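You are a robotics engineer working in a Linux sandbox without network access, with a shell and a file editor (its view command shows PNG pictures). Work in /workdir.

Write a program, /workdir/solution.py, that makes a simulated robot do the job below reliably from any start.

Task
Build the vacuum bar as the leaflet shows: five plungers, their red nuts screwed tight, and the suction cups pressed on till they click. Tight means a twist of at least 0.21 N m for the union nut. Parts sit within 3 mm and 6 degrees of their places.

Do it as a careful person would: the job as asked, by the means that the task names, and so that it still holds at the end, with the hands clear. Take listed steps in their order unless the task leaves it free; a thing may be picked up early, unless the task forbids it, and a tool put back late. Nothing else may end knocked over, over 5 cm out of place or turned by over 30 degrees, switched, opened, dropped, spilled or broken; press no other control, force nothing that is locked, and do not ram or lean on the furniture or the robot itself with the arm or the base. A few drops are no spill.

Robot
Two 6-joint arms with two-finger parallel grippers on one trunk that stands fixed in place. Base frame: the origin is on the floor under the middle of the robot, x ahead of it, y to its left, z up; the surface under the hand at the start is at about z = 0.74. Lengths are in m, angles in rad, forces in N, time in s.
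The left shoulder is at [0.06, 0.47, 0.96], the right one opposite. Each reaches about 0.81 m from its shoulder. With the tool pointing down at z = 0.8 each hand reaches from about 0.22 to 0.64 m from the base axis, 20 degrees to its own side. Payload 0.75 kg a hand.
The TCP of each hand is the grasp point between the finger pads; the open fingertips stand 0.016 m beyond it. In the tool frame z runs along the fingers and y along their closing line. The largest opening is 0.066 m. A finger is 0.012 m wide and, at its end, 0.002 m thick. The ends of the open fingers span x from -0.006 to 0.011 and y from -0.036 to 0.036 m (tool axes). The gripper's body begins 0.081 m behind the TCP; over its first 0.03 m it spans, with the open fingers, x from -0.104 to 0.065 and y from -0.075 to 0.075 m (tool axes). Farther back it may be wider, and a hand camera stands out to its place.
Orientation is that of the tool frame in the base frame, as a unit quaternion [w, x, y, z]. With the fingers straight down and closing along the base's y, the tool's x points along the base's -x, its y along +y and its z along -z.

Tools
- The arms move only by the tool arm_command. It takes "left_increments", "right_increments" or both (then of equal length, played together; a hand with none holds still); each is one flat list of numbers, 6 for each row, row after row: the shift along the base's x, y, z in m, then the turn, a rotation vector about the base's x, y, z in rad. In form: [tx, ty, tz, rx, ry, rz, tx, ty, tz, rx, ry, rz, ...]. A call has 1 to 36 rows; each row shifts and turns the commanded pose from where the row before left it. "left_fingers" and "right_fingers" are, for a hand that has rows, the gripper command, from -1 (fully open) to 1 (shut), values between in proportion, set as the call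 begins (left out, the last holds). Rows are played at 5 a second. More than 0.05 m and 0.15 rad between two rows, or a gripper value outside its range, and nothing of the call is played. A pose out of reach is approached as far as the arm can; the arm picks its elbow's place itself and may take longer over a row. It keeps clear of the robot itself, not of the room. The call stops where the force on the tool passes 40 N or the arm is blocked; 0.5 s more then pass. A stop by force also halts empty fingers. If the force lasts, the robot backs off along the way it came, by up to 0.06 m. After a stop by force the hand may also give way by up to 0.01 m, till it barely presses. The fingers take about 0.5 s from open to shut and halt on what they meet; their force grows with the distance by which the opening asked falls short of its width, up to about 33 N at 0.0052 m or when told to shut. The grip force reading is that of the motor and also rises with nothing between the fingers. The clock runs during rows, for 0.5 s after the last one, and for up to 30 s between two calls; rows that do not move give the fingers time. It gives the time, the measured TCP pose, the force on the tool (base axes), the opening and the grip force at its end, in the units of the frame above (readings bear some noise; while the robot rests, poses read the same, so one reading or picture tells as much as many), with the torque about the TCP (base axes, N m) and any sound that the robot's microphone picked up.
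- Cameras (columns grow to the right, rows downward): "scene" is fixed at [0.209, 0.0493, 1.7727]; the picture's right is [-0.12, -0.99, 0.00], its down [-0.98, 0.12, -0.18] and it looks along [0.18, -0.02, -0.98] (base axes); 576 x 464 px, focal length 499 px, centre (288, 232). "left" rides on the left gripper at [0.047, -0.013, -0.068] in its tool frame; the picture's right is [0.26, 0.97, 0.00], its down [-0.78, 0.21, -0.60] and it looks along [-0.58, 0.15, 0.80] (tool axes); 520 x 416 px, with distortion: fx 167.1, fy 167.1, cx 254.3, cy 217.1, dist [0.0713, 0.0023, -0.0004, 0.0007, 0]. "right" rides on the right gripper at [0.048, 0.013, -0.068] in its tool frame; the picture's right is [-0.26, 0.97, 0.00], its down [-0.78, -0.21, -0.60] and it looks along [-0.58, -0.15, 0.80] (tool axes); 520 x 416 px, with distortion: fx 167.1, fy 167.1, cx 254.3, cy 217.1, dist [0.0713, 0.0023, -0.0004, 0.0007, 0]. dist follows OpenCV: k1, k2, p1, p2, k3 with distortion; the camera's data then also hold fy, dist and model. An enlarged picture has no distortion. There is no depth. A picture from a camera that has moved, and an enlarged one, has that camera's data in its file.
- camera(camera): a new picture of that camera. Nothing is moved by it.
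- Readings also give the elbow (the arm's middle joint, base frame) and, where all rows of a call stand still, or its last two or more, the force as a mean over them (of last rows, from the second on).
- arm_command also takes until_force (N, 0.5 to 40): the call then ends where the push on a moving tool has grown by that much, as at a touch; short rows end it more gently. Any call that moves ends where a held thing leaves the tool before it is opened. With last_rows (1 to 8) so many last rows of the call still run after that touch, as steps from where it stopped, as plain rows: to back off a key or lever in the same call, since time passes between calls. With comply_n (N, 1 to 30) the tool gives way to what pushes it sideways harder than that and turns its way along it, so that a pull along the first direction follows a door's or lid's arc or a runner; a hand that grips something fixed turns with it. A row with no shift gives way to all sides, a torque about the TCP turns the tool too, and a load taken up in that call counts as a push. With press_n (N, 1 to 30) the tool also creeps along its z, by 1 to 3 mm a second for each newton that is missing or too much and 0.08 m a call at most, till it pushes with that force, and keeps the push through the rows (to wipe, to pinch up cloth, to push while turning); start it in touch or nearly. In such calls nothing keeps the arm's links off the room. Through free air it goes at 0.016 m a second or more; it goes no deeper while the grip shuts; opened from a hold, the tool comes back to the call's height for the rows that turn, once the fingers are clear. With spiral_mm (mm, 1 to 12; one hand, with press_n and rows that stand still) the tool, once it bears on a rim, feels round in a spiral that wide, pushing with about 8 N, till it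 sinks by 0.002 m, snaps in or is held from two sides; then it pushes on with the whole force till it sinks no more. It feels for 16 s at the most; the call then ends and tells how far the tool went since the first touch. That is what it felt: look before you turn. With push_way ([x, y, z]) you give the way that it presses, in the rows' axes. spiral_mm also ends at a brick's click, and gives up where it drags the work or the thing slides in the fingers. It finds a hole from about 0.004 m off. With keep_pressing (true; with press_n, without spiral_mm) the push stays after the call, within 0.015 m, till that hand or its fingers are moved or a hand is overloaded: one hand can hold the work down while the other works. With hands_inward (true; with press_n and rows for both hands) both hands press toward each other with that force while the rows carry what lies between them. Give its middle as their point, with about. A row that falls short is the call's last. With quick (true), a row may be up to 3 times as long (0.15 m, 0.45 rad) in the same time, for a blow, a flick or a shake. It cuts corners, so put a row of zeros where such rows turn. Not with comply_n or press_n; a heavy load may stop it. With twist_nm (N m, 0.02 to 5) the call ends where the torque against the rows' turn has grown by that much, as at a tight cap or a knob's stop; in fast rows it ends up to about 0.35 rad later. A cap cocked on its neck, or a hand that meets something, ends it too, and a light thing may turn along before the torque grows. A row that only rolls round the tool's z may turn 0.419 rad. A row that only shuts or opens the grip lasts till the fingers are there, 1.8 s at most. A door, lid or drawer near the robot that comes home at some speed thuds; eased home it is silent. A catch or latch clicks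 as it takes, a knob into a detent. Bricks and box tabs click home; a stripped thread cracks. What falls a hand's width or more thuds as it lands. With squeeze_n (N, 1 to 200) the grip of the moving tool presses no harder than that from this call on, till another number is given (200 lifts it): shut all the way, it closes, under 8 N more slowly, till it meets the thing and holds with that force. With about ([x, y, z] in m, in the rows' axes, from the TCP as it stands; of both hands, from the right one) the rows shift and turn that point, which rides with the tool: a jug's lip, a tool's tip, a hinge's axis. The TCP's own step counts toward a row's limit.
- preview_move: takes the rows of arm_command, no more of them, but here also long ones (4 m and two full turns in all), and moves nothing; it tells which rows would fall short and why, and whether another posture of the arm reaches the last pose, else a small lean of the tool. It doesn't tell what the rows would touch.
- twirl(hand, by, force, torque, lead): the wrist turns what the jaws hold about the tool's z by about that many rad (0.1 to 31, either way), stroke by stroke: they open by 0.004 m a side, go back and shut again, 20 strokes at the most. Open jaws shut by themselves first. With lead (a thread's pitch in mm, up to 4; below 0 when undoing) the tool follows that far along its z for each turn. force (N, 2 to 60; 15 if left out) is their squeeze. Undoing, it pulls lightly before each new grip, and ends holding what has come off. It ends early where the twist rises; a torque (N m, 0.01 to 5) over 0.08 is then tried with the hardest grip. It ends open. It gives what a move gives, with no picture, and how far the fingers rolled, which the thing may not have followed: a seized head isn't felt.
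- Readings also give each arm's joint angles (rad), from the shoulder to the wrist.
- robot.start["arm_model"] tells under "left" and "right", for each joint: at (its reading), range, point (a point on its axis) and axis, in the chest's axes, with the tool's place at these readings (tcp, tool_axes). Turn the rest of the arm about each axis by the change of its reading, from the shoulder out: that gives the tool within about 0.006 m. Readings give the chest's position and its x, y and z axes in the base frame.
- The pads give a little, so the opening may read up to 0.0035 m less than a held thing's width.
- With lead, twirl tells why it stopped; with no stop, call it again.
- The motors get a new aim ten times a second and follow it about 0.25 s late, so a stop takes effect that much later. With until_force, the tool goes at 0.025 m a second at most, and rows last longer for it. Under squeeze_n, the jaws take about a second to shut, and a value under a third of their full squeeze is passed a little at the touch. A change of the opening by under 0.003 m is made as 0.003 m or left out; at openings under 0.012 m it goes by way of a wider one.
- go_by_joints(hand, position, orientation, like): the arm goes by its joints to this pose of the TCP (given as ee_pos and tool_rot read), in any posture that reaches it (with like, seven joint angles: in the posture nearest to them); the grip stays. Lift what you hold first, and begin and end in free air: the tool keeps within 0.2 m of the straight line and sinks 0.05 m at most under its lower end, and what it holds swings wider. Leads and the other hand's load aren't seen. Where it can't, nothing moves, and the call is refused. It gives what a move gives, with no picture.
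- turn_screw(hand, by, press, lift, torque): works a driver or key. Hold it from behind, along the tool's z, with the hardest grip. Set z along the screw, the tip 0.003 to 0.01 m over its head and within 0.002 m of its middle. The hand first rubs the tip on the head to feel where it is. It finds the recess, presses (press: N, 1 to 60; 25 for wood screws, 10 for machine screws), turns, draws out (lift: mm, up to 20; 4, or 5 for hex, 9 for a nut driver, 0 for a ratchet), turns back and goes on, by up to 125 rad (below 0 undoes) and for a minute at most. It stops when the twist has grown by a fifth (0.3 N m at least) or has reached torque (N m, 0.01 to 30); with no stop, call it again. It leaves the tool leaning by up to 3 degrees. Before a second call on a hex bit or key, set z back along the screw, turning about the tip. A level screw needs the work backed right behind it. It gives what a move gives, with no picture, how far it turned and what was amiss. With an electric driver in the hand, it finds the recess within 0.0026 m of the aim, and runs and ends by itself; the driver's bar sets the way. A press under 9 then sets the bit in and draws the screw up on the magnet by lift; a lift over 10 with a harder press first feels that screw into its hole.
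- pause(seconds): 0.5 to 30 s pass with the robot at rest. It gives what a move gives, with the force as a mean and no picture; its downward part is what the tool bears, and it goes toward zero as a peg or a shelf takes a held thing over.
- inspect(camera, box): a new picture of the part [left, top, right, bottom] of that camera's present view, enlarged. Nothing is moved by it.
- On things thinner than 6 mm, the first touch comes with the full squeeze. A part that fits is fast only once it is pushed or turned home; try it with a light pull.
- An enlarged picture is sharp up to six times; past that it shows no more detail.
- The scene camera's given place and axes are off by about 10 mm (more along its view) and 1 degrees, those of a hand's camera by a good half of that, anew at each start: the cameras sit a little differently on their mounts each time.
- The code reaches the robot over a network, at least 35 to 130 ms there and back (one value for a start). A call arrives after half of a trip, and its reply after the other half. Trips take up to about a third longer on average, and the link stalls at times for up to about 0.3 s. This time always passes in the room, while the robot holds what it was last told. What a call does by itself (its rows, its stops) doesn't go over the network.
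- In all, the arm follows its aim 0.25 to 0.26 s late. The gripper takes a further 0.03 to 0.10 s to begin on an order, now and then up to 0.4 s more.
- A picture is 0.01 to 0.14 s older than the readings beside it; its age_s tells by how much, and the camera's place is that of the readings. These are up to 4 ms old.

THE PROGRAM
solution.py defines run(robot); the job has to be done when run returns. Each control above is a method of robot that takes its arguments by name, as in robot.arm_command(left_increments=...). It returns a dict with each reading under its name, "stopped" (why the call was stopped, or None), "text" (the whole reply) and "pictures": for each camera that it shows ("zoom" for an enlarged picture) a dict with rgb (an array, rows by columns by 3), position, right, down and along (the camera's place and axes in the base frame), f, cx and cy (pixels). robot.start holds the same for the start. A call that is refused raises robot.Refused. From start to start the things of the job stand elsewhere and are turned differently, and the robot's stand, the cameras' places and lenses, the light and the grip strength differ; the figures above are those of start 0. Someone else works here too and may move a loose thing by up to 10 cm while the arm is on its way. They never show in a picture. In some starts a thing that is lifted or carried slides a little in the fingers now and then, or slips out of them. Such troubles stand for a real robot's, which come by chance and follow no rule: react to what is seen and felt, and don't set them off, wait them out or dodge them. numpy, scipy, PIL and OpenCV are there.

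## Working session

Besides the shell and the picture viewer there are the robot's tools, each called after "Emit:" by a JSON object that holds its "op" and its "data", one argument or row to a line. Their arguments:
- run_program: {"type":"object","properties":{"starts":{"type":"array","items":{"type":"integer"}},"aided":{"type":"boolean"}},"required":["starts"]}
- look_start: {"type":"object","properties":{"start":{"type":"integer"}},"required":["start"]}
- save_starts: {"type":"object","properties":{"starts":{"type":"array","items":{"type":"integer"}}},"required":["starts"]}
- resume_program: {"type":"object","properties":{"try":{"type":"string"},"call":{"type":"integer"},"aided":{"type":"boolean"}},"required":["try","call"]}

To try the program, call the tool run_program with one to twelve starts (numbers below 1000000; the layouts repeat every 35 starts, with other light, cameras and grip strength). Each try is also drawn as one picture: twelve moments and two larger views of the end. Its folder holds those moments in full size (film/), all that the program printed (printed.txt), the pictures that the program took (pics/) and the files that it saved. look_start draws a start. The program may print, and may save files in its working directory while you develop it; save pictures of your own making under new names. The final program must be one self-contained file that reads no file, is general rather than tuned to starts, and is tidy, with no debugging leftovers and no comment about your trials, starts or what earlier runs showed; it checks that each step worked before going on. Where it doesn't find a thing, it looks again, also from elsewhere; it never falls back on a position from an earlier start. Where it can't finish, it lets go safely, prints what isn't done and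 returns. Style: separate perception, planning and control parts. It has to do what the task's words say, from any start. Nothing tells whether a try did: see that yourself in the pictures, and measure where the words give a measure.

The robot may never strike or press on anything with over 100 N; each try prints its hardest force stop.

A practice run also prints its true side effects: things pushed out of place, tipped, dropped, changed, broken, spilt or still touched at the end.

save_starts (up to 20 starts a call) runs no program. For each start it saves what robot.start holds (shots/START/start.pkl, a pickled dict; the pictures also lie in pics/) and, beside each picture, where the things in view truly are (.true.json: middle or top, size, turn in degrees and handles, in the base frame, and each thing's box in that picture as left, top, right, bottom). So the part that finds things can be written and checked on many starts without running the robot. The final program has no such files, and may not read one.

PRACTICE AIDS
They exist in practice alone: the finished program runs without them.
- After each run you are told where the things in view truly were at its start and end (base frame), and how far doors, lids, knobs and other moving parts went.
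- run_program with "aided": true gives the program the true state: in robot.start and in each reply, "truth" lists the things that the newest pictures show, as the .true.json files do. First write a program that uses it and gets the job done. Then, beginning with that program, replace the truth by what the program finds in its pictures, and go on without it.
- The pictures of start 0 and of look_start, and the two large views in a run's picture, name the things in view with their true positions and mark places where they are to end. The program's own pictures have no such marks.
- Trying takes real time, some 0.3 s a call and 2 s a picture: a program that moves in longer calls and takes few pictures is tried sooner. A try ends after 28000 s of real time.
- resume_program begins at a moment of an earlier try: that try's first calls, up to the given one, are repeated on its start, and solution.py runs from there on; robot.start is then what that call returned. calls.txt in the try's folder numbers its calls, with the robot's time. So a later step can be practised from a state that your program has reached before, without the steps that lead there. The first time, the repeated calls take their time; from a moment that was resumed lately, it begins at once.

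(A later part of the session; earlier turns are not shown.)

```bash
cd /workdir && wc -l src/* && ls tmp | head -100 && cat build.sh
```

```text
   144 src/a_base.py
    66 src/b_view.py
   129 src/c_shapes.py
    30 src/d_dims.py
   188 src/e_fit.py
   112 src/f_detect.py
    75 src/g_arm.py
   236 src/h_world.py
   211 src/i_eye.py
   307 src/k_plan.py
   162 src/m_control.py
   331 src/p_skills.py
   132 src/z_job.py
  2123 total
a.png
b.png
j.png
joint.pkl
m.png
p0.txt
p1.txt
r4.txt
r9.txt
rec_a.txt
rec_b.txt
snap_017_start1.pkl
snap_017_start3.pkl
snap_017_start5.pkl
snap_017_start6.pkl
snap_017_start7.pkl
src_v1
src_v2
src_v3
src_v4
#!/bin/sh
# build.sh -> final program;  build.sh exp.py -> program + harness + experiment
cd /workdir
if [ -n "$1" ]; then cat src/[a-z]_*.py harness.py "$@" > solution.py; else cat src/[a-z]_*.py > solution.py; fi
python3 -m py_compile solution.py && wc -l solution.py
```

```bash
cd /workdir && cat src/a_base.py src/b_view.py src/c_shapes.py src/d_dims.py
```

```text
"""Builds the vacuum bar: five plungers, five union nuts, five suction cups.

Parts of this file: geometry, perception, estimation, planning, control, job.
Lengths are in metres and angles in radians unless a name says otherwise.
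"""
import copy
import functools
import itertools

import cv2
import numpy as np
from scipy.optimize import linear_sum_assignment
from scipy.spatial.transform import Rotation

MM = 0.001
DEG = np.pi / 180
X, Y, UP = np.eye(3)
HANDS = ("left", "right")
TABLE_Z = 0.74
MAX_GAP = 66 * MM


class Mishap(Exception):
    """A step didn't go as planned; the job can look again and go on."""


class Unfinished(Exception):
    """The job can't be finished."""


# ======================================================================
# Geometry
# ======================================================================

def unit(v):
    v = np.asarray(v, float)
    return v / np.maximum(np.linalg.norm(v, axis=-1, keepdims=True), 1e-12)


def length(v):
    return float(np.linalg.norm(v))


def cross(a, b):
    return np.array([a[1] * b[2] - a[2] * b[1], a[2] * b[0] - a[0] * b[2], a[0] * b[1] - a[1] * b[0]])


def rot(vector):
    """Rotation matrix of a rotation vector."""
    return cv2.Rodrigues(np.asarray(vector, float))[0]


def rotvec(matrix):
    return Rotation.from_matrix(matrix).as_rotvec()


def rot_between(a, b):
    """The smallest rotation that takes direction a to direction b."""
    axis = cross(a, b)
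    return rot(unit(axis) * np.arctan2(length(axis), np.dot(a, b)))


def angle_between(a, b):
    return float(np.arctan2(length(cross(a, b)), np.dot(a, b)))


def wrap(angle):
    return (angle + np.pi) % (2 * np.pi) - np.pi


def heading(azimuth):
    return np.array([np.cos(azimuth), np.sin(azimuth), 0.0])


def azimuth_of(v):
    return float(np.arctan2(v[1], v[0]))


def across(axis):
    """Two unit vectors at right angles to the axis and to each other."""
    first = unit(cross(axis, np.eye(3)[np.argmin(np.abs(axis))]))
    return first, cross(axis, first)


def axes_of(first, second):
    """Right-handed axes: one along first, one as near to second as can be."""
    third = unit(cross(first, second))
    return np.c_[first, cross(third, first), third]


def about_y(angle):
    c, s, zero = np.cos(angle), np.sin(angle), 0 * angle
    return np.moveaxis(np.array([[c, zero, s], [zero, zero + 1, zero], [-s, zero, c]]), (0, 1), (-2, -1))


def about_z(angle):
    c, s, zero = np.cos(angle), np.sin(angle), 0 * angle
    return np.moveaxis(np.array([[c, -s, zero], [s, c, zero], [zero, zero, zero + 1]]), (0, 1), (-2, -1))


def disc(radius):
    """A round structuring element; the radius is in cells."""
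    return cv2.getStructuringElement(cv2.MORPH_ELLIPSE, (2 * int(round(radius)) + 1,) * 2)


class Pose:
    """A rigid placement: position p and axes R (as columns)."""

    def __init__(self, p, R):
        self.p, self.R = np.asarray(p, float), np.asarray(R, float)

    def __matmul__(self, other):
        return Pose(self.p + self.R @ other.p, self.R @ other.R)

    def inverse(self):
        return Pose(-self.R.T @ self.p, self.R.T)

    def out(self, points):
        """Points given in this frame, in the outer frame."""
        return np.asarray(points) @ self.R.T + self.p

    def into(self, points):
        """Points given in the outer frame, in this frame."""
        return (np.asarray(points) - self.p) @ self.R

    def shifted(self, step):
        return Pose(self.p + step, self.R)

    def turned(self, vector, about):
        turn = rot(vector)
        return Pose(about + turn @ (self.p - about), turn @ self.R)

    def nudged(self, change):
        """Shifted by change[:3] and turned by change[3:], both in its own axes."""
        return self @ Pose(change[:3], rot(change[3:]))

    def step_to(self, other):
        return np.r_[other.p - self.p, rotvec(other.R @ self.R.T)]

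    def toward(self, other, share):
        step = self.step_to(other) * share
        return Pose(self.p + step[:3], rot(step[3:]) @ self.R)


# ======================================================================
# Perception: pictures and edges
# ======================================================================

class View:
    """One picture with its camera. Pixel coordinates are array indices."""

    def __init__(self, picture):
        self.rgb = np.asarray(picture["rgb"], np.uint8)
        self.size = np.array(self.rgb.shape[1::-1])
        self.f = float(picture["f"])
        self.centre = np.array([picture["cx"], picture["cy"]], float) - 0.5
        self.dist = np.asarray(picture.get("dist", np.zeros(5)), float)
        axes = np.array([picture["right"], picture["down"], picture["along"]]).T
        self.read_pose = Pose(picture["position"], Rotation.from_matrix(axes).as_matrix())
        self.smooth = cv2.GaussianBlur(self.rgb.astype(np.float32), (0, 0), 0.9)
        self.tone = 2 * np.sqrt(100 * (self.smooth + 8))  # evens out edges in light and shade

    def project(self, points):
        """Pixels of points that are given in the camera's frame."""
        points = np.asarray(points, float)
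        xy = points[..., :2] / np.maximum(points[..., 2:], 1e-4)
        if self.dist.any():
            k1, k2, p1, p2 = self.dist[:4]
            x, y = xy[..., :1], xy[..., 1:]
            r2 = np.minimum(x * x + y * y, 9.0)
            skew = [2 * p1 * x * y + p2 * (r2 + 2 * x * x), p1 * (r2 + 2 * y * y) + 2 * p2 * x * y]
            xy = xy * (1 + k1 * r2 + k2 * r2 * r2) + np.concatenate(skew, -1)
        return xy * self.f + self.centre

    def ray(self, pixels):
        """Unit rays through pixels, in the camera's frame."""
        xy = (np.asarray(pixels, float) - self.centre) / self.f
        if self.dist.any():
            xy = cv2.undistortPoints(xy.reshape(-1, 1, 2), np.eye(3), self.dist).reshape(xy.shape)
        return unit(np.concatenate([xy, np.ones_like(xy[..., :1])], -1))

    def contains(self, pixels, margin=2):
        return np.all((pixels >= margin) & (pixels <= self.size - 1 - margin), axis=-1)

    @staticmethod
    def sample(image, pixels):
        grid = np.asarray(pixels, np.float32)
        grid = grid.reshape(len(grid), -1, 2)
        values = cv2.remap(image, grid, None, cv2.INTER_LINEAR, borderMode=cv2.BORDER_REPLICATE)
        return values.reshape(np.shape(pixels)[:-1] + image.shape[2:])

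    def edges(self, pixels, normals, reach, rising=False):
        """Offset along each normal to the nearest clear edge, and that edge's strength."""
        steps = np.arange(-reach - 1.0, reach + 1.01, 0.5)
        colours = self.sample(self.tone, pixels[:, None] + steps[:, None] * normals[:, None])
        change = colours[:, 2:] - colours[:, :-2]
        slope = np.maximum(change.sum(-1), 0) / 3 ** 0.5 if rising else np.linalg.norm(change, axis=-1)
        before, here, after = slope[:, :-2], slope[:, 1:-1], slope[:, 2:]
        peaks = (here >= before) & (here > after)
        merit = peaks * np.sqrt(here) * np.exp(-(steps[2:-2] / reach) ** 2)
        best = np.arange(len(pixels)), merit.argmax(1)
        bend = np.minimum(before[best] - 2 * here[best] + after[best], -1e-6)
        offset = steps[2:-2][best[1]] + 0.25 * np.clip((before[best] - after[best]) / bend, -1, 1)
        return offset, here[best] * peaks[best]


def robust_weights(residuals, scale):
    return 1 / (1 + (residuals / scale) ** 2) ** 2


# ======================================================================
# Perception: the round parts and their outlines
# ======================================================================

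class Shape:
    """A body of revolution, given as (radius, height) corners in millimetres.

    Rims are the circles (radius, height) that show as edges; flanks are the
    stretches (radius, height, radius, height) that show against the background.
    """
    CELL = 0.1 * MM

    def __init__(self, name, corners, rims, flanks, mark, spot=0, lying=None, waist=(0, 0), home=0, slack=0.35):
        self.name = name
        self.rims = np.array(rims, float) * MM
        self.flanks = np.array(flanks, float) * MM
        self.mark = mark * MM  # height of the point that a picture tells best
        self.spot = spot * MM  # height of the middle of its coloured part
        self.lying = lying  # on its side: the axis's angle from upright (degrees), the level of its foot
        self.grip_height, self.grip_width = np.multiply(waist, MM)  # where the fingers take it
        self.home = home * MM  # level of its foot above the bar, once it is fitted
        self.slack = slack * MM  # how far its true edges stray from the round ones
        corners = np.array(corners, float) * MM
        self.radius, self.height = corners.max(0)
        solid = np.zeros((int(self.height / self.CELL) + 21, int(self.radius / self.CELL) + 21), np.uint8)
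        cv2.fillPoly(solid, [np.round(corners / self.CELL + [0, 10]).astype(np.int32)], 1)
        self.solid = cv2.erode(solid, np.ones((7, 7), np.uint8)).astype(bool)

    @functools.lru_cache(maxsize=64)
    def carrying(self, layers):
        """This shape with some (shape, level) layers on it, as one that shows the edges of those."""
        whole, (top, level) = copy.copy(self), layers[-1]
        whole.name, whole.mark = f"fitted {top.name}", level + top.mark
        whole.rims = np.vstack([shape.rims + [0, level] for shape, level in layers])
        whole.flanks = np.vstack([shape.flanks + [0, level, 0, level] for shape, level in layers])
        whole.radius, whole.height = whole.rims.max(0)
        whole.slack = max(shape.slack for shape, _ in layers)
        whole.solid = np.zeros((int(whole.height / self.CELL) + 40, int(whole.radius / self.CELL) + 40), bool)
        for shape, level in ((self, 0), *layers):
            rows, columns = shape.solid.shape
            whole.solid[int(level / self.CELL):][:rows, :columns] |= shape.solid
        return whole

    def on_side(self, azimuth):
        """The axis, and the level of the foot above the table, when it lies toward an azimuth."""
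        tilt, level = self.lying
        return np.sin(tilt * DEG) * heading(azimuth) + np.cos(tilt * DEG) * UP, level * MM

    def blocks(self, points, eye):
        """Which points the body hides from the eye (all in the body's frame)."""
        reach = np.arange(0.4, 60, 0.5)[:, None] * MM
        along = points[:, None] + reach * unit(eye - points)[:, None]
        row = np.clip(np.round(along[..., 2] / self.CELL + 10), 0, self.solid.shape[0] - 1).astype(int)
        column = np.minimum(np.hypot(along[..., 0], along[..., 1]) / self.CELL, self.solid.shape[1] - 1).astype(int)
        return self.solid[row, column].any(1)

    def outline(self, eye, spacing):
        """Points and tangents of the edges that the eye sees, in the body's frame."""
        points, tangents = [], []
        for radius, height in self.rims:
            turn = np.linspace(0, 2 * np.pi, int(2 * np.pi * radius / spacing) + 4, endpoint=False)
            points.append(np.c_[radius * np.cos(turn), radius * np.sin(turn), np.full(len(turn), height)])
            tangents.append(np.c_[-np.sin(turn), np.cos(turn), 0 * turn])
        for r0, z0, r1, z1 in self.flanks:
            grazing = (r0 + (r1 - r0) / (z1 - z0) * (eye[2] - z0)) / max(np.hypot(eye[0], eye[1]), 1e-6)
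            if abs(grazing) >= 1:
                continue
            count = int((z1 - z0) * np.hypot(eye[0], eye[1]) / length(eye) / spacing) + 1
            share = (np.arange(count)[:, None] + 0.5) / count
            for side in (-1, 1):
                outward = heading(np.arctan2(eye[1], eye[0]) + side * np.arccos(grazing))
                low, high = r0 * outward + z0 * UP, r1 * outward + z1 * UP
                points.append(low + share * (high - low))
                tangents.append(np.tile(unit(high - low), (count, 1)))
        points, tangents = np.vstack(points), np.vstack(tangents)
        seen = ~self.blocks(points, eye)
        return points[seen], tangents[seen]


class Body:
    """A shape at a place: the middle of its foot and the direction of its axis.

    A soft body may be pressed flat: `squash` points along the pressure and is the share that it has lost.
    """

    def __init__(self, shape, foot, axis=UP, squash=(0, 0, 0)):
        self.shape, self.foot, self.axis = shape, np.asarray(foot, float), unit(axis)
        self.squash = np.asarray(squash, float)

    def moved(self, mark, axis):
        return Body(self.shape, mark - self.shape.mark * unit(axis), axis, self.squash)

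    def squashed(self, squash):
        return Body(self.shape, self.foot, self.axis, squash)

    def point(self, height):
        return self.foot + height * self.axis

    @property
    def mark(self):
        return self.point(self.shape.mark)

    @property
    def upright(self):
        return self.axis[2] > 0.9

    @property
    def lying(self):
        return abs(self.axis[2]) < 0.7

    @property
    def frame(self):
        return Pose(self.foot, np.c_[np.transpose(across(self.axis)), self.axis])

    def seen_from(self, pose):
        return self.placed_by(pose.inverse())

    def placed_by(self, pose):
        return Body(self.shape, pose.out(self.foot), pose.R @ self.axis, pose.R @ self.squash)

    def hides(self, points):
        """Which points it hides from an eye at the origin."""
        frame = self.frame
        eye, local = frame.into(np.zeros(3)), frame.into(points)
        rays = unit(eye - local)
        skip = np.maximum(np.sum((self.shape.height / 2 * UP - local) * rays, 1) - 30 * MM, 0)
        return self.shape.blocks(local + skip[:, None] * rays, eye)


PLUNGER = Shape(
    "plunger",
    corners=[(0, 0), (5, 0), (5.95, 0.7), (5.95, 15.8), (9, 16.3), (9, 17.8), (8.3, 18.7), (5.45, 18.7), (5.45, 37.5),
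             (6, 37.5), (6, 48.7), (5.2, 49.8), (3.85, 49.8), (3.85, 56.9), (3, 57.8), (0, 57.8)],
    rims=[(5.95, 0.7), (9, 16.3), (9, 17.8), (8.3, 18.7), (6, 37.5), (6, 48.7), (3.85, 49.8), (3.85, 56.9), (3, 57.8)],
    flanks=[(5.95, 0.7, 5.95, 15.8), (6, 37.5, 6, 48.7), (3.85, 49.8, 3.85, 56.9)],
    mark=42, spot=54, lying=(95.6, 10.6), waist=(43, 12), home=1.9)
NUT = Shape(
    "nut",
    corners=[(10, 0), (14.8, 0), (14.8, 13.7), (6.35, 13.7), (6.35, 9.7), (10, 9.7)],
    rims=[(14.8, 0), (14.8, 13.7), (6.35, 13.7)],
    flanks=[(14.8, 0, 14.8, 13.7)], mark=12, spot=7, lying=(90, 14.7), waist=(7, 29.4), home=12, slack=0.7)
CUP = Shape(
    "cup",
    corners=[(0, 0), (8.9, 0), (8.9, 10.6), (12.85, 12.6), (9.4, 15.1), (12.85, 17.6), (9.1, 19.8), (14.95, 24.7),
             (14.3, 24.8), (3.7, 22.2), (0, 22.2)],
    rims=[(8.9, 0), (12.85, 12.6), (12.85, 17.6), (14.95, 24.7), (3.7, 22.2)],
    flanks=[(8.9, 0, 8.9, 10.6), (9.1, 19.8, 14.95, 24.7)], mark=20, spot=15, lying=(78, 9.5), waist=(14, 30),
    home=51.5)
SOCKET = Shape(
    "socket",
    corners=[(6.35, 0), (9.6, 0), (9.6, 9.3), (9.8, 9.3), (9.6, 18), (6.35, 18)],
    rims=[(9.6, 0), (9.8, 9.3), (9.6, 18), (6.35, 18)],
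    flanks=[(9.6, 0, 9.6, 9.3), (9.8, 9.3, 9.8, 17)], mark=16)
ORDER = (PLUNGER, NUT, CUP)  # as they go on a socket

BAR_TOP = 48 * MM  # above the table
SOCKET_PITCH = 70 * MM
```

```bash
cd /workdir && cat src/e_fit.py src/f_detect.py src/g_arm.py
```

```text
class Outline:
    """The edges of a body (given in the camera's frame) as they fall in a view."""

    def __init__(self, view, body, hidden=None):
        frame = body.frame
        self.pixel_size = length(body.mark) / view.f
        points, tangents = body.shape.outline(frame.into(np.zeros(3)), max(1.5 * self.pixel_size, 0.7 * MM))
        axes = (np.eye(3) - np.outer(body.squash, unit(body.squash))) @ frame.R
        points = frame.p + points @ axes.T
        pixels = view.project(points)
        along = unit(view.project(points + 1e-4 * tangents @ axes.T) - pixels)
        keep = view.contains(pixels) & (points[:, 2] > 0.01)
        if hidden is not None:
            keep &= ~hidden(points)
        self.share = keep.mean()
        self.points, self.pixels = points[keep], pixels[keep]
        self.normals = np.c_[along[:, 1], -along[:, 0]][keep]


class Fit:
    """A body fitted in the camera's frame, with the share of its outline that found an edge."""

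    def __init__(self, view, body, score, share, information):
        self.body, self.score, self.share = body, score, share
        x, y, z = body.mark
        self.sighting = np.array([x / z, y / z, np.log(z)])
        sideways = np.hypot(0.25 / view.f, 0.15 * MM / z) / max(score * share / 0.5, 0.3)
        depth = np.sqrt(body.mark @ np.linalg.inv(information[:3, :3] + np.eye(3)) @ body.mark) / (body.mark @ body.mark)
        self.spread = np.array([sideways, sideways, np.hypot(0.006, 3 * depth)])


def edge_response(view, pixels, normals, shifts, blur):
    """Mean strength of well-directed edges under an outline, for each of some shifts."""
    low = np.maximum(pixels.min(0) + shifts.min(0) - 4, 0).astype(int)
    high = np.minimum(pixels.max(0) + shifts.max(0) + 5, view.size).astype(int)
    patch = cv2.GaussianBlur(view.tone[low[1]:high[1], low[0]:high[0]], (0, 0), blur)
    gx, gy = (cv2.Sobel(patch, cv2.CV_32F, *order) * (1 + blur) / 8 for order in ((1, 0), (0, 1)))
    xx, yy, xy = (gx * gx).sum(-1), (gy * gy).sum(-1), (gx * gy).sum(-1)
    field = np.dstack([xx - yy, 2 * xy]) / (xx + yy + 12.0 ** 2)[..., None]
    doubled = np.c_[normals[:, 0] ** 2 - normals[:, 1] ** 2, 2 * normals[:, 0] * normals[:, 1]]
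    values = view.sample(field, pixels[None] + shifts[:, None] - low)
    return np.einsum("spk,pk->s", values, doubled) / len(pixels)


def search_body(view, body, reach, hidden=None):
    """Moves a body across the line of sight to where its outline best meets edges.

    Returns how well it does so, and the body.
    """
    outline = Outline(view, body, hidden)
    if len(outline.points) < 12:
        return -np.inf, body
    stride = max(1.0, 0.45 * MM / outline.pixel_size)
    count = min(int(reach / outline.pixel_size / stride) + 1, 36)
    shifts = np.mgrid[-count:count + 1, -count:count + 1].reshape(2, -1).T * stride
    shifts = shifts[np.hypot(*shifts.T) <= count * stride]
    thin = slice(None, None, len(outline.points) // 120 + 1)
    response = edge_response(view, outline.pixels[thin], outline.normals[thin], shifts, 0.6 * stride)
    ray = view.ray(view.project(body.mark) + shifts[response.argmax()])
    return response.max(), body.moved(ray * body.mark[2] / ray[2], body.axis)


def fit_body(view, body, depth_spread, lean_spread=0.0, hidden=None):
    """Draws a body's outline onto the edges of a view. None if too little of it shows."""
    shape, mark, axis = body.shape, body.mark, body.axis
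    sight = unit(mark)
    prior = np.zeros((6, 6))
    prior[:3, :3] = np.outer(sight, sight) / depth_spread ** 2 + np.eye(3) / 0.02 ** 2
    prior[3:, 3:] = np.eye(3) / max(lean_spread, 1e-5) ** 2
    for reach in np.r_[np.geomspace(0.9 * MM, shape.slack, 5), shape.slack]:
        outline = Outline(view, body.moved(mark, axis), hidden)
        if len(outline.points) < 12:
            return None
        reach = max(reach / outline.pixel_size, 1.5)
        offset, strength = view.edges(outline.pixels, outline.normals, reach)
        pull = np.stack([np.sum((view.project(outline.points + 1e-5 * way) - outline.pixels) * outline.normals, 1)
                         for way in np.eye(3)], 1) / 1e-5
        slopes = np.c_[pull, np.cross(outline.points - mark, pull)]
        trust = strength ** 2 / (strength ** 2 + 5.0 ** 2)
        gone = np.r_[mark - body.mark, rotvec(rot_between(body.axis, axis))]
        step = np.zeros(6)
        for scale in (1.5, 0.8, 0.6):
            weights = trust * robust_weights(offset - slopes @ step, scale * reach) / (0.8 * reach) ** 2
            information = slopes.T * weights @ slopes
            step = np.linalg.solve(information + prior, slopes.T @ (weights * offset) - prior @ gone)
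        mark, axis = mark + step[:3], rot(step[3:]) @ axis
    score = np.mean(trust * robust_weights(offset - slopes @ step, 0.7 * reach))
    return Fit(view, body.moved(mark, axis), float(score), outline.share, information)


def locate(view, guesses, reach, depth_spread, lean_spread=0.0, hidden=None):
    """The best fit that grows from any of some guesses, or None."""
    steps = min(round(depth_spread / length(guesses[0].mark) / 0.03), 5)
    guesses = [guess.moved(guess.mark * (1 + 0.03 * step), guess.axis)
               for guess in guesses for step in range(-steps, steps + 1)]
    found = sorted((search_body(view, guess, reach, hidden) for guess in guesses), key=lambda pair: -pair[0])
    fits = [fit_body(view, body, depth_spread, lean_spread, hidden) for _, body in found[:3]]
    return max((fit for fit in fits if fit), key=lambda fit: fit.score, default=None)


def finger_corners(gap, side, back=35):
    """Corners of a finger's last stretch (back millimetres long) in the tool's frame."""
    corners = [(x, side * (y + gap / 2 / MM), 16 - depth)
               for depth in (0, back)
               for x in (-1.86 - 0.345 * depth, 8.01 + 0.204 * depth)
               for y in (0.03 + 0.092 * depth, 1.59 + 0.432 * depth)]
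    return np.array(corners) * MM


def finger_shadow(mount, gap):
    """A test for the points (camera's frame) that lie behind the fingers."""
    hulls = []
    for side in (-1, 1):
        corners = mount.into(finger_corners(gap, side, back=55))
        flat = corners[:, :2] / corners[:, 2:]
        hulls.append(flat[cv2.convexHull(flat.astype(np.float32), returnPoints=False).ravel()])

    def hidden(points):
        flat = points[:, :2] / np.maximum(points[:, 2:], 1e-4)
        result = np.zeros(len(points), bool)
        for hull in hulls:
            along = unit(np.roll(hull, -1, 0) - hull)
            outside = (flat[:, None] - hull) * np.c_[along[:, 1], -along[:, 0]]
            result |= outside.sum(-1).max(1) < 0.006
        return result

    return hidden


def bar_shadow(frame):
    """A test for the points that lie behind the bar, whose frame is given in the camera's."""
    eye, corners = frame.into(np.zeros(3)), np.array([[[-183, -20, 8]], [[183, 20, BAR_TOP / MM - 1.5]]]) * MM

    def hidden(points):
        local = frame.into(points)
        enter, leave = np.sort((corners - local) / (eye - local + 1e-12), axis=0)
        return np.maximum(enter.max(1), 0) < np.minimum(leave.min(1), 1)

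    return hidden


def finger_outline(mount, gap):
    """Points and tangents along the outline of both fingertips, in the tool's frame."""
    points, tangents = [], []
    for side in (-1, 1):
        corners = finger_corners(gap, side)
        seen = mount.into(corners)
        hull = cv2.convexHull((seen[:, :2] / seen[:, 2:]).astype(np.float32), returnPoints=False).ravel()
        for first, second in zip(hull, np.roll(hull, -1)):
            if min(first, second) < 4:
                edge = corners[second] - corners[first]
                count = int(np.sqrt(length(edge) / MM) * 2.2)
                points += [corners[first] + edge * (k + 0.7) / (count + 0.4) for k in range(count)]
                tangents += [unit(edge)] * count
    return np.array(points), np.array(tangents)


def fit_mount(shots, nominal, change):
    """The camera's true place on the hand, from (view, opening) pairs that show the fingers.

    Returns a score, the change from the nominal mount and its information matrix.
    """
    prior = np.diag(1 / np.r_[[7 * MM] * 3, [0.5 * DEG] * 3] ** 2)
    widest = min(view.f for view, _ in shots)
    for reach in (0.16, 0.12, 0.08, 0.05, 0.03, 0.02, 0.012, 0.008, 0.005, 0.005, 0.005):
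        information, pull, scores = np.zeros((6, 6)), np.zeros(6), []
        mount = nominal.nudged(change)
        for view, gap in shots:
            if reach > 0.04 and view.f > widest:
                continue
            points, tangents = finger_outline(mount, gap)
            pixels = view.project(mount.into(points))
            along = unit(view.project(mount.into(points + 1e-4 * tangents)) - pixels)
            normals = np.c_[along[:, 1], -along[:, 0]]
            span = max(reach * view.f, 1.5)
            offset, strength = view.edges(pixels, normals, span, rising=True)
            dark = view.sample(view.smooth, pixels + (offset[:, None] - 2.5) * normals).max(-1) < 95
            inside = view.contains(pixels, 3)
            weights = inside * dark * (strength > 6) * robust_weights(offset, 0.8 * span)
            slopes = np.stack([np.sum((view.project(nominal.nudged(change + 1e-5 * way).into(points)) - pixels)
                                      * normals, 1) for way in np.eye(6)], 1) / 1e-5
            information += slopes.T * weights @ slopes / (0.3 * span) ** 2
            pull += slopes.T @ (weights * offset) / (0.3 * span) ** 2
            scores.append(weights.sum() / max(inside.sum(), 1))
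        change = change + np.linalg.solve(information + prior, pull - prior @ change)
    return min(scores), change, information


# ======================================================================
# Perception: finding things by their colours
# ======================================================================

TABLE_COLOUR = np.array([112.0, 137.0, 117.0])
BAR_TABS = np.array([[along, side, 8] for along in (-151, 151) for side in (-33, 33)]) * MM


def white_balance(view):
    """Gains that give the table, as this camera sees it, its usual colour."""
    r, g, b = np.moveaxis(view.smooth, -1, 0)
    greenish = (g > 1.04 * r) & (g > 1.02 * b) & (g * g > 1.25 * r * b) & (g > 50)
    return TABLE_COLOUR / np.median(view.smooth[greenish], 0) if greenish.mean() > 0.02 else np.ones(3)


class Colours:
    """Masks of the colours that matter in a view."""

    def __init__(self, view, gains):
        r, g, b = np.moveaxis(view.smooth * gains + 4, -1, 0).astype(np.float32)
        self.red = (r > 1.8 * g) & (r > 1.8 * b) & (g < 1.4 * b) & (r > 40)
        self.blue = (b > 2.1 * r) & (b > 1.35 * g) & (b > 50)
        self.orange = (r > 1.4 * g) & (g > 1.7 * b) & (r > 60)
        self.table = (g > 1.11 * r) & (g < 1.5 * r) & (g > 1.06 * b) & (g < 1.35 * b) & (g > 50)
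        self.grey = (np.max([r, g, b], 0) < 1.17 * np.min([r, g, b], 0)) & (g > 70) & ~self.table
        self.yellow = (np.minimum(r, g) - b) / (g + 20)
        by_orange = cv2.dilate(cv2.erode(np.uint8(self.orange), np.ones((3, 3))), np.ones((9, 9))) > 0
        self.brassy = (r < 1.42 * g) & (r > 0.93 * g) & ~by_orange

    def fill(self, view, body):
        """Whether a nut or cup, given in the camera's frame, has its own colour in the view."""
        shape = body.shape
        ring = np.array([0.75 * shape.radius * heading(turn) for turn in np.arange(16) * np.pi / 8]) + shape.spot * UP
        return share_in(view, body.frame.inverse(), self.red if shape is NUT else self.blue, ring) > 0.4

    def brass(self, width):
        """Yellow specks that are narrower than `width` pixels."""
        speck = cv2.morphologyEx(self.yellow, cv2.MORPH_TOPHAT, disc(int(width) // 2))
        return self.brassy & (self.yellow > 0.13) & (speck > 0.13)


def on_level(camera, rays, z):
    """Where rays of a camera meet a level plane; those that miss it end far away."""
    rays = rays @ camera.R.T
    return camera.p + rays * (camera.p[2] - z) / np.maximum(-rays[..., 2:], 1e-3)


def spots(view, camera, mask, z, narrowest, widest):
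    """The middles of the blobs that, taken to be at height z, have a fitting width."""
    found = []
    for contour in cv2.findContours(mask.astype(np.uint8), cv2.RETR_LIST, cv2.CHAIN_APPROX_NONE)[0]:
        if cv2.contourArea(contour, oriented=True) > 0:
            continue
        corners = contour + np.array([[-0.5, 0], [0.5, 0], [0, -0.5], [0, 0.5]])
        rays = view.ray(cv2.convexHull(corners.reshape(-1, 2).astype(np.float32))[:, 0])
        facing = axes_of(unit(rays.mean(0)), X)
        flat = rays @ facing
        middle, sides, _ = cv2.minAreaRect((flat[:, 1:] / flat[:, :1]).astype(np.float32))
        point = on_level(camera, facing @ np.r_[1, middle], z)
        distance = length(point - camera.p)
        if narrowest < max(sides) * distance < widest and distance < 0.6:
            found.append(point)
    return found


def share_in(view, camera, mask, points):
    """The share of some points (on the last axis but one) that fall on a mask."""
    seen = camera.into(points)
    pixels = view.project(seen)
    columns, rows = np.moveaxis(np.clip(np.round(pixels), 0, view.size - 1).astype(int), -1, 0)
    return np.mean(mask[rows, columns] & view.contains(pixels, 0) & (seen[..., 2] > 0.01), -1)


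def find_leads(view, camera, colours, table_z):
    """Where there seem to be parts on the table: (shape, a point in it)."""
    ring = np.array([heading(turn) for turn in np.arange(16) * np.pi / 8]) * 32 * MM
    brass = colours.brass(view.f * 18 * MM / (camera.p[2] - table_z))
    leads = []
    for shape, mask, widths in ((NUT, colours.red, (20, 62)), (CUP, colours.blue, (20, 68)), (PLUNGER, brass, (4, 16))):
        for point in spots(view, camera, mask, table_z + shape.spot, *np.multiply(widths, MM)):
            if share_in(view, camera, colours.table, point * [1, 1, 0] + table_z * UP + ring) > 0.2:
                leads.append((shape, point))
    return leads


def find_bar(view, camera, colours, table_z):
    """The bar's (x, y, yaw) by its orange feet and grey top, roughly. None if it doesn't show."""
    tabs = (BAR_TABS[:, None] + np.array([[0, 0, 0], [9, 0, 0], [-9, 0, 0], [0, 7, 0], [0, -7, 0]]) * MM)
    top = np.array([[x, y, BAR_TOP / MM] for x in range(-170, 171, 17) for y in (-14, 14)]) * MM
    yaws = np.arange(0, 360, 1.0) * DEG
    turns = np.array([about_z(yaw) for yaw in yaws])
    best = 0.8, None
    for spot, tab in itertools.product(spots(view, camera, colours.orange, table_z + 8 * MM, 15 * MM, 45 * MM),
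                                       BAR_TABS[:2]):
        middles = spot - turns @ tab
        feet, band = (np.einsum("nij,pj->npi", turns, points.reshape(-1, 3)) + middles[:, None]
                      for points in (tabs, top))
        score = (share_in(view, camera, colours.orange, feet) + share_in(view, camera, colours.grey, band)
                 - 3 * share_in(view, camera, colours.table, band))
        score = np.convolve(np.r_[score[-1], score, score[0]], [0.25, 0.5, 0.25], "valid")
        if score.max() > best[0]:
            best = score.max(), np.r_[middles[score.argmax(), :2], yaws[score.argmax()] % np.pi]
    return best[1]


def resting(shape, camera, point, table_z, poses):
    """The bodies, one for each (axis, level) pose, whose coloured spot a camera would see at a point."""
    ray = unit(camera.into(point))
    return [Body(shape, on_level(camera, ray, table_z + level + shape.spot * axis[2]) - shape.spot * axis, axis)
            for axis, level in poses]


# ======================================================================
# Estimation: the arms and the world
# ======================================================================

class Arm:
    """The kinematics of one arm. The left arm's angles are mirrored, so both share the formulas."""
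    JOINTS = [0, 1, 3, 4, 5, 6]
    STIFFNESS = np.array([60, 300, 230, 105, 40, 10])  # N m / rad

    def __init__(self, start, name):
        model = start["arm_model"][name]
        _, shoulder, elbow, _, wrist, _ = np.array(model["point"])[self.JOINTS]
        self.shoulder = shoulder + start["chest position"]
        self.upper, self.fore = length(elbow - shoulder), length(wrist - elbow)
        self.hand = length(model["tcp"] - wrist)
        self.bend = np.arctan2(np.dot(cross(UP, elbow - shoulder), model["axis"][1]),
                               elbow[2] - shoulder[2]) - model["at"][1]
        self.side = 1 if name == "left" else -1
        self.mirror = np.array([-self.side, 1, 1, -self.side, 1, -self.side])
        self.limits = np.array(model["range"])[self.JOINTS]
        self.reach = self.upper + self.fore - 14 * MM  # of the wrist, with the elbow still bent
        tool = Pose(np.add(model["tcp"], start["chest position"]),
                    Rotation.from_matrix(np.transpose(model["tool_axes"])).as_matrix())
        self.wide_view = View(start["pictures"][name])
        self.mount = tool.inverse() @ self.wide_view.read_pose

    def chain(self, angles):
        """The tool's pose, and a point on each joint's axis with that axis."""
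        swing = about_z(angles[0])
        elbow = self.shoulder + self.upper * swing @ about_y(angles[1] + self.bend)[:, 2]
        forearm = swing @ about_y(angles[1] + angles[2]) @ about_z(angles[3])
        wrist = elbow + self.fore * forearm[:, 2]
        tool = forearm @ about_y(angles[4]) @ about_z(angles[5])
        points = np.array([self.shoulder, self.shoulder, elbow, wrist, wrist, wrist])
        axes = np.array([UP, swing[:, 1], swing[:, 1], forearm[:, 2], forearm[:, 1], tool[:, 2]])
        return Pose(wrist + self.hand * tool[:, 2], tool), points, axes

    def pose(self, angles):
        return self.chain(angles)[0]

    def stretch(self, pose):
        """From the shoulder to the wrist."""
        return pose.p - self.hand * pose.R[..., 2] - self.shoulder

    def angles(self, pose):
        """Joint angles for a pose or an array of poses; for one out of reach, those of the stretched arm."""
        x, y, z = np.moveaxis(self.stretch(pose), -1, 0)
        span = np.clip(np.sqrt(x * x + y * y + z * z), 0.05, self.upper + self.fore - 1e-4)
        at_shoulder = np.arccos((span ** 2 + self.upper ** 2 - self.fore ** 2) / (2 * span * self.upper))
        at_wrist = np.arccos((span ** 2 + self.fore ** 2 - self.upper ** 2) / (2 * span * self.fore))
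        swing, slope = np.arctan2(y, x), np.arctan2(np.hypot(x, y), z)
        lift = slope - at_shoulder - self.bend
        hand = np.swapaxes(about_z(swing) @ about_y(slope + at_wrist), -1, -2) @ pose.R
        return np.stack([swing, lift, slope + at_wrist - lift, np.arctan2(hand[..., 1, 2], hand[..., 0, 2]),
                         np.arccos(np.clip(hand[..., 2, 2], -1, 1)), np.arctan2(hand[..., 2, 1], -hand[..., 2, 0])], -1)

    def within_reach(self, pose, spare=8 * MM):
        """The pose, drawn level toward the shoulder if the arm has too little length to spare for it."""
        stretch = self.stretch(pose)
        excess = length(stretch[:2]) - np.sqrt((self.upper + self.fore - spare) ** 2 - stretch[2] ** 2)
        return pose.shifted(-unit(stretch * [1, 1, 0]) * max(excess, 0))

    def strain(self, angles, force):
        """How far the aim of each joint has to lie beyond its angle for the tool to push with a force."""
        tool, points, axes = self.chain(angles)
        return np.cross(axes, tool.p - points) @ force / self.STIFFNESS

    def load(self, angles):
        """Roughly the torque with which the arm's weight bears on each joint."""
        tool, points, axes = self.chain(angles)
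        centres = np.array([points[1:3].mean(0), points[2:4].mean(0), points[3], tool.out([-0.015, 0, -0.11])])
        weights = np.array([8, 6, 3, 7]) * (np.arange(6)[:, None] <= [1, 2, 3, 5])
        return np.einsum("jm,jmk,jk->j", weights, np.cross(UP, centres - points[:, None]), axes)
```

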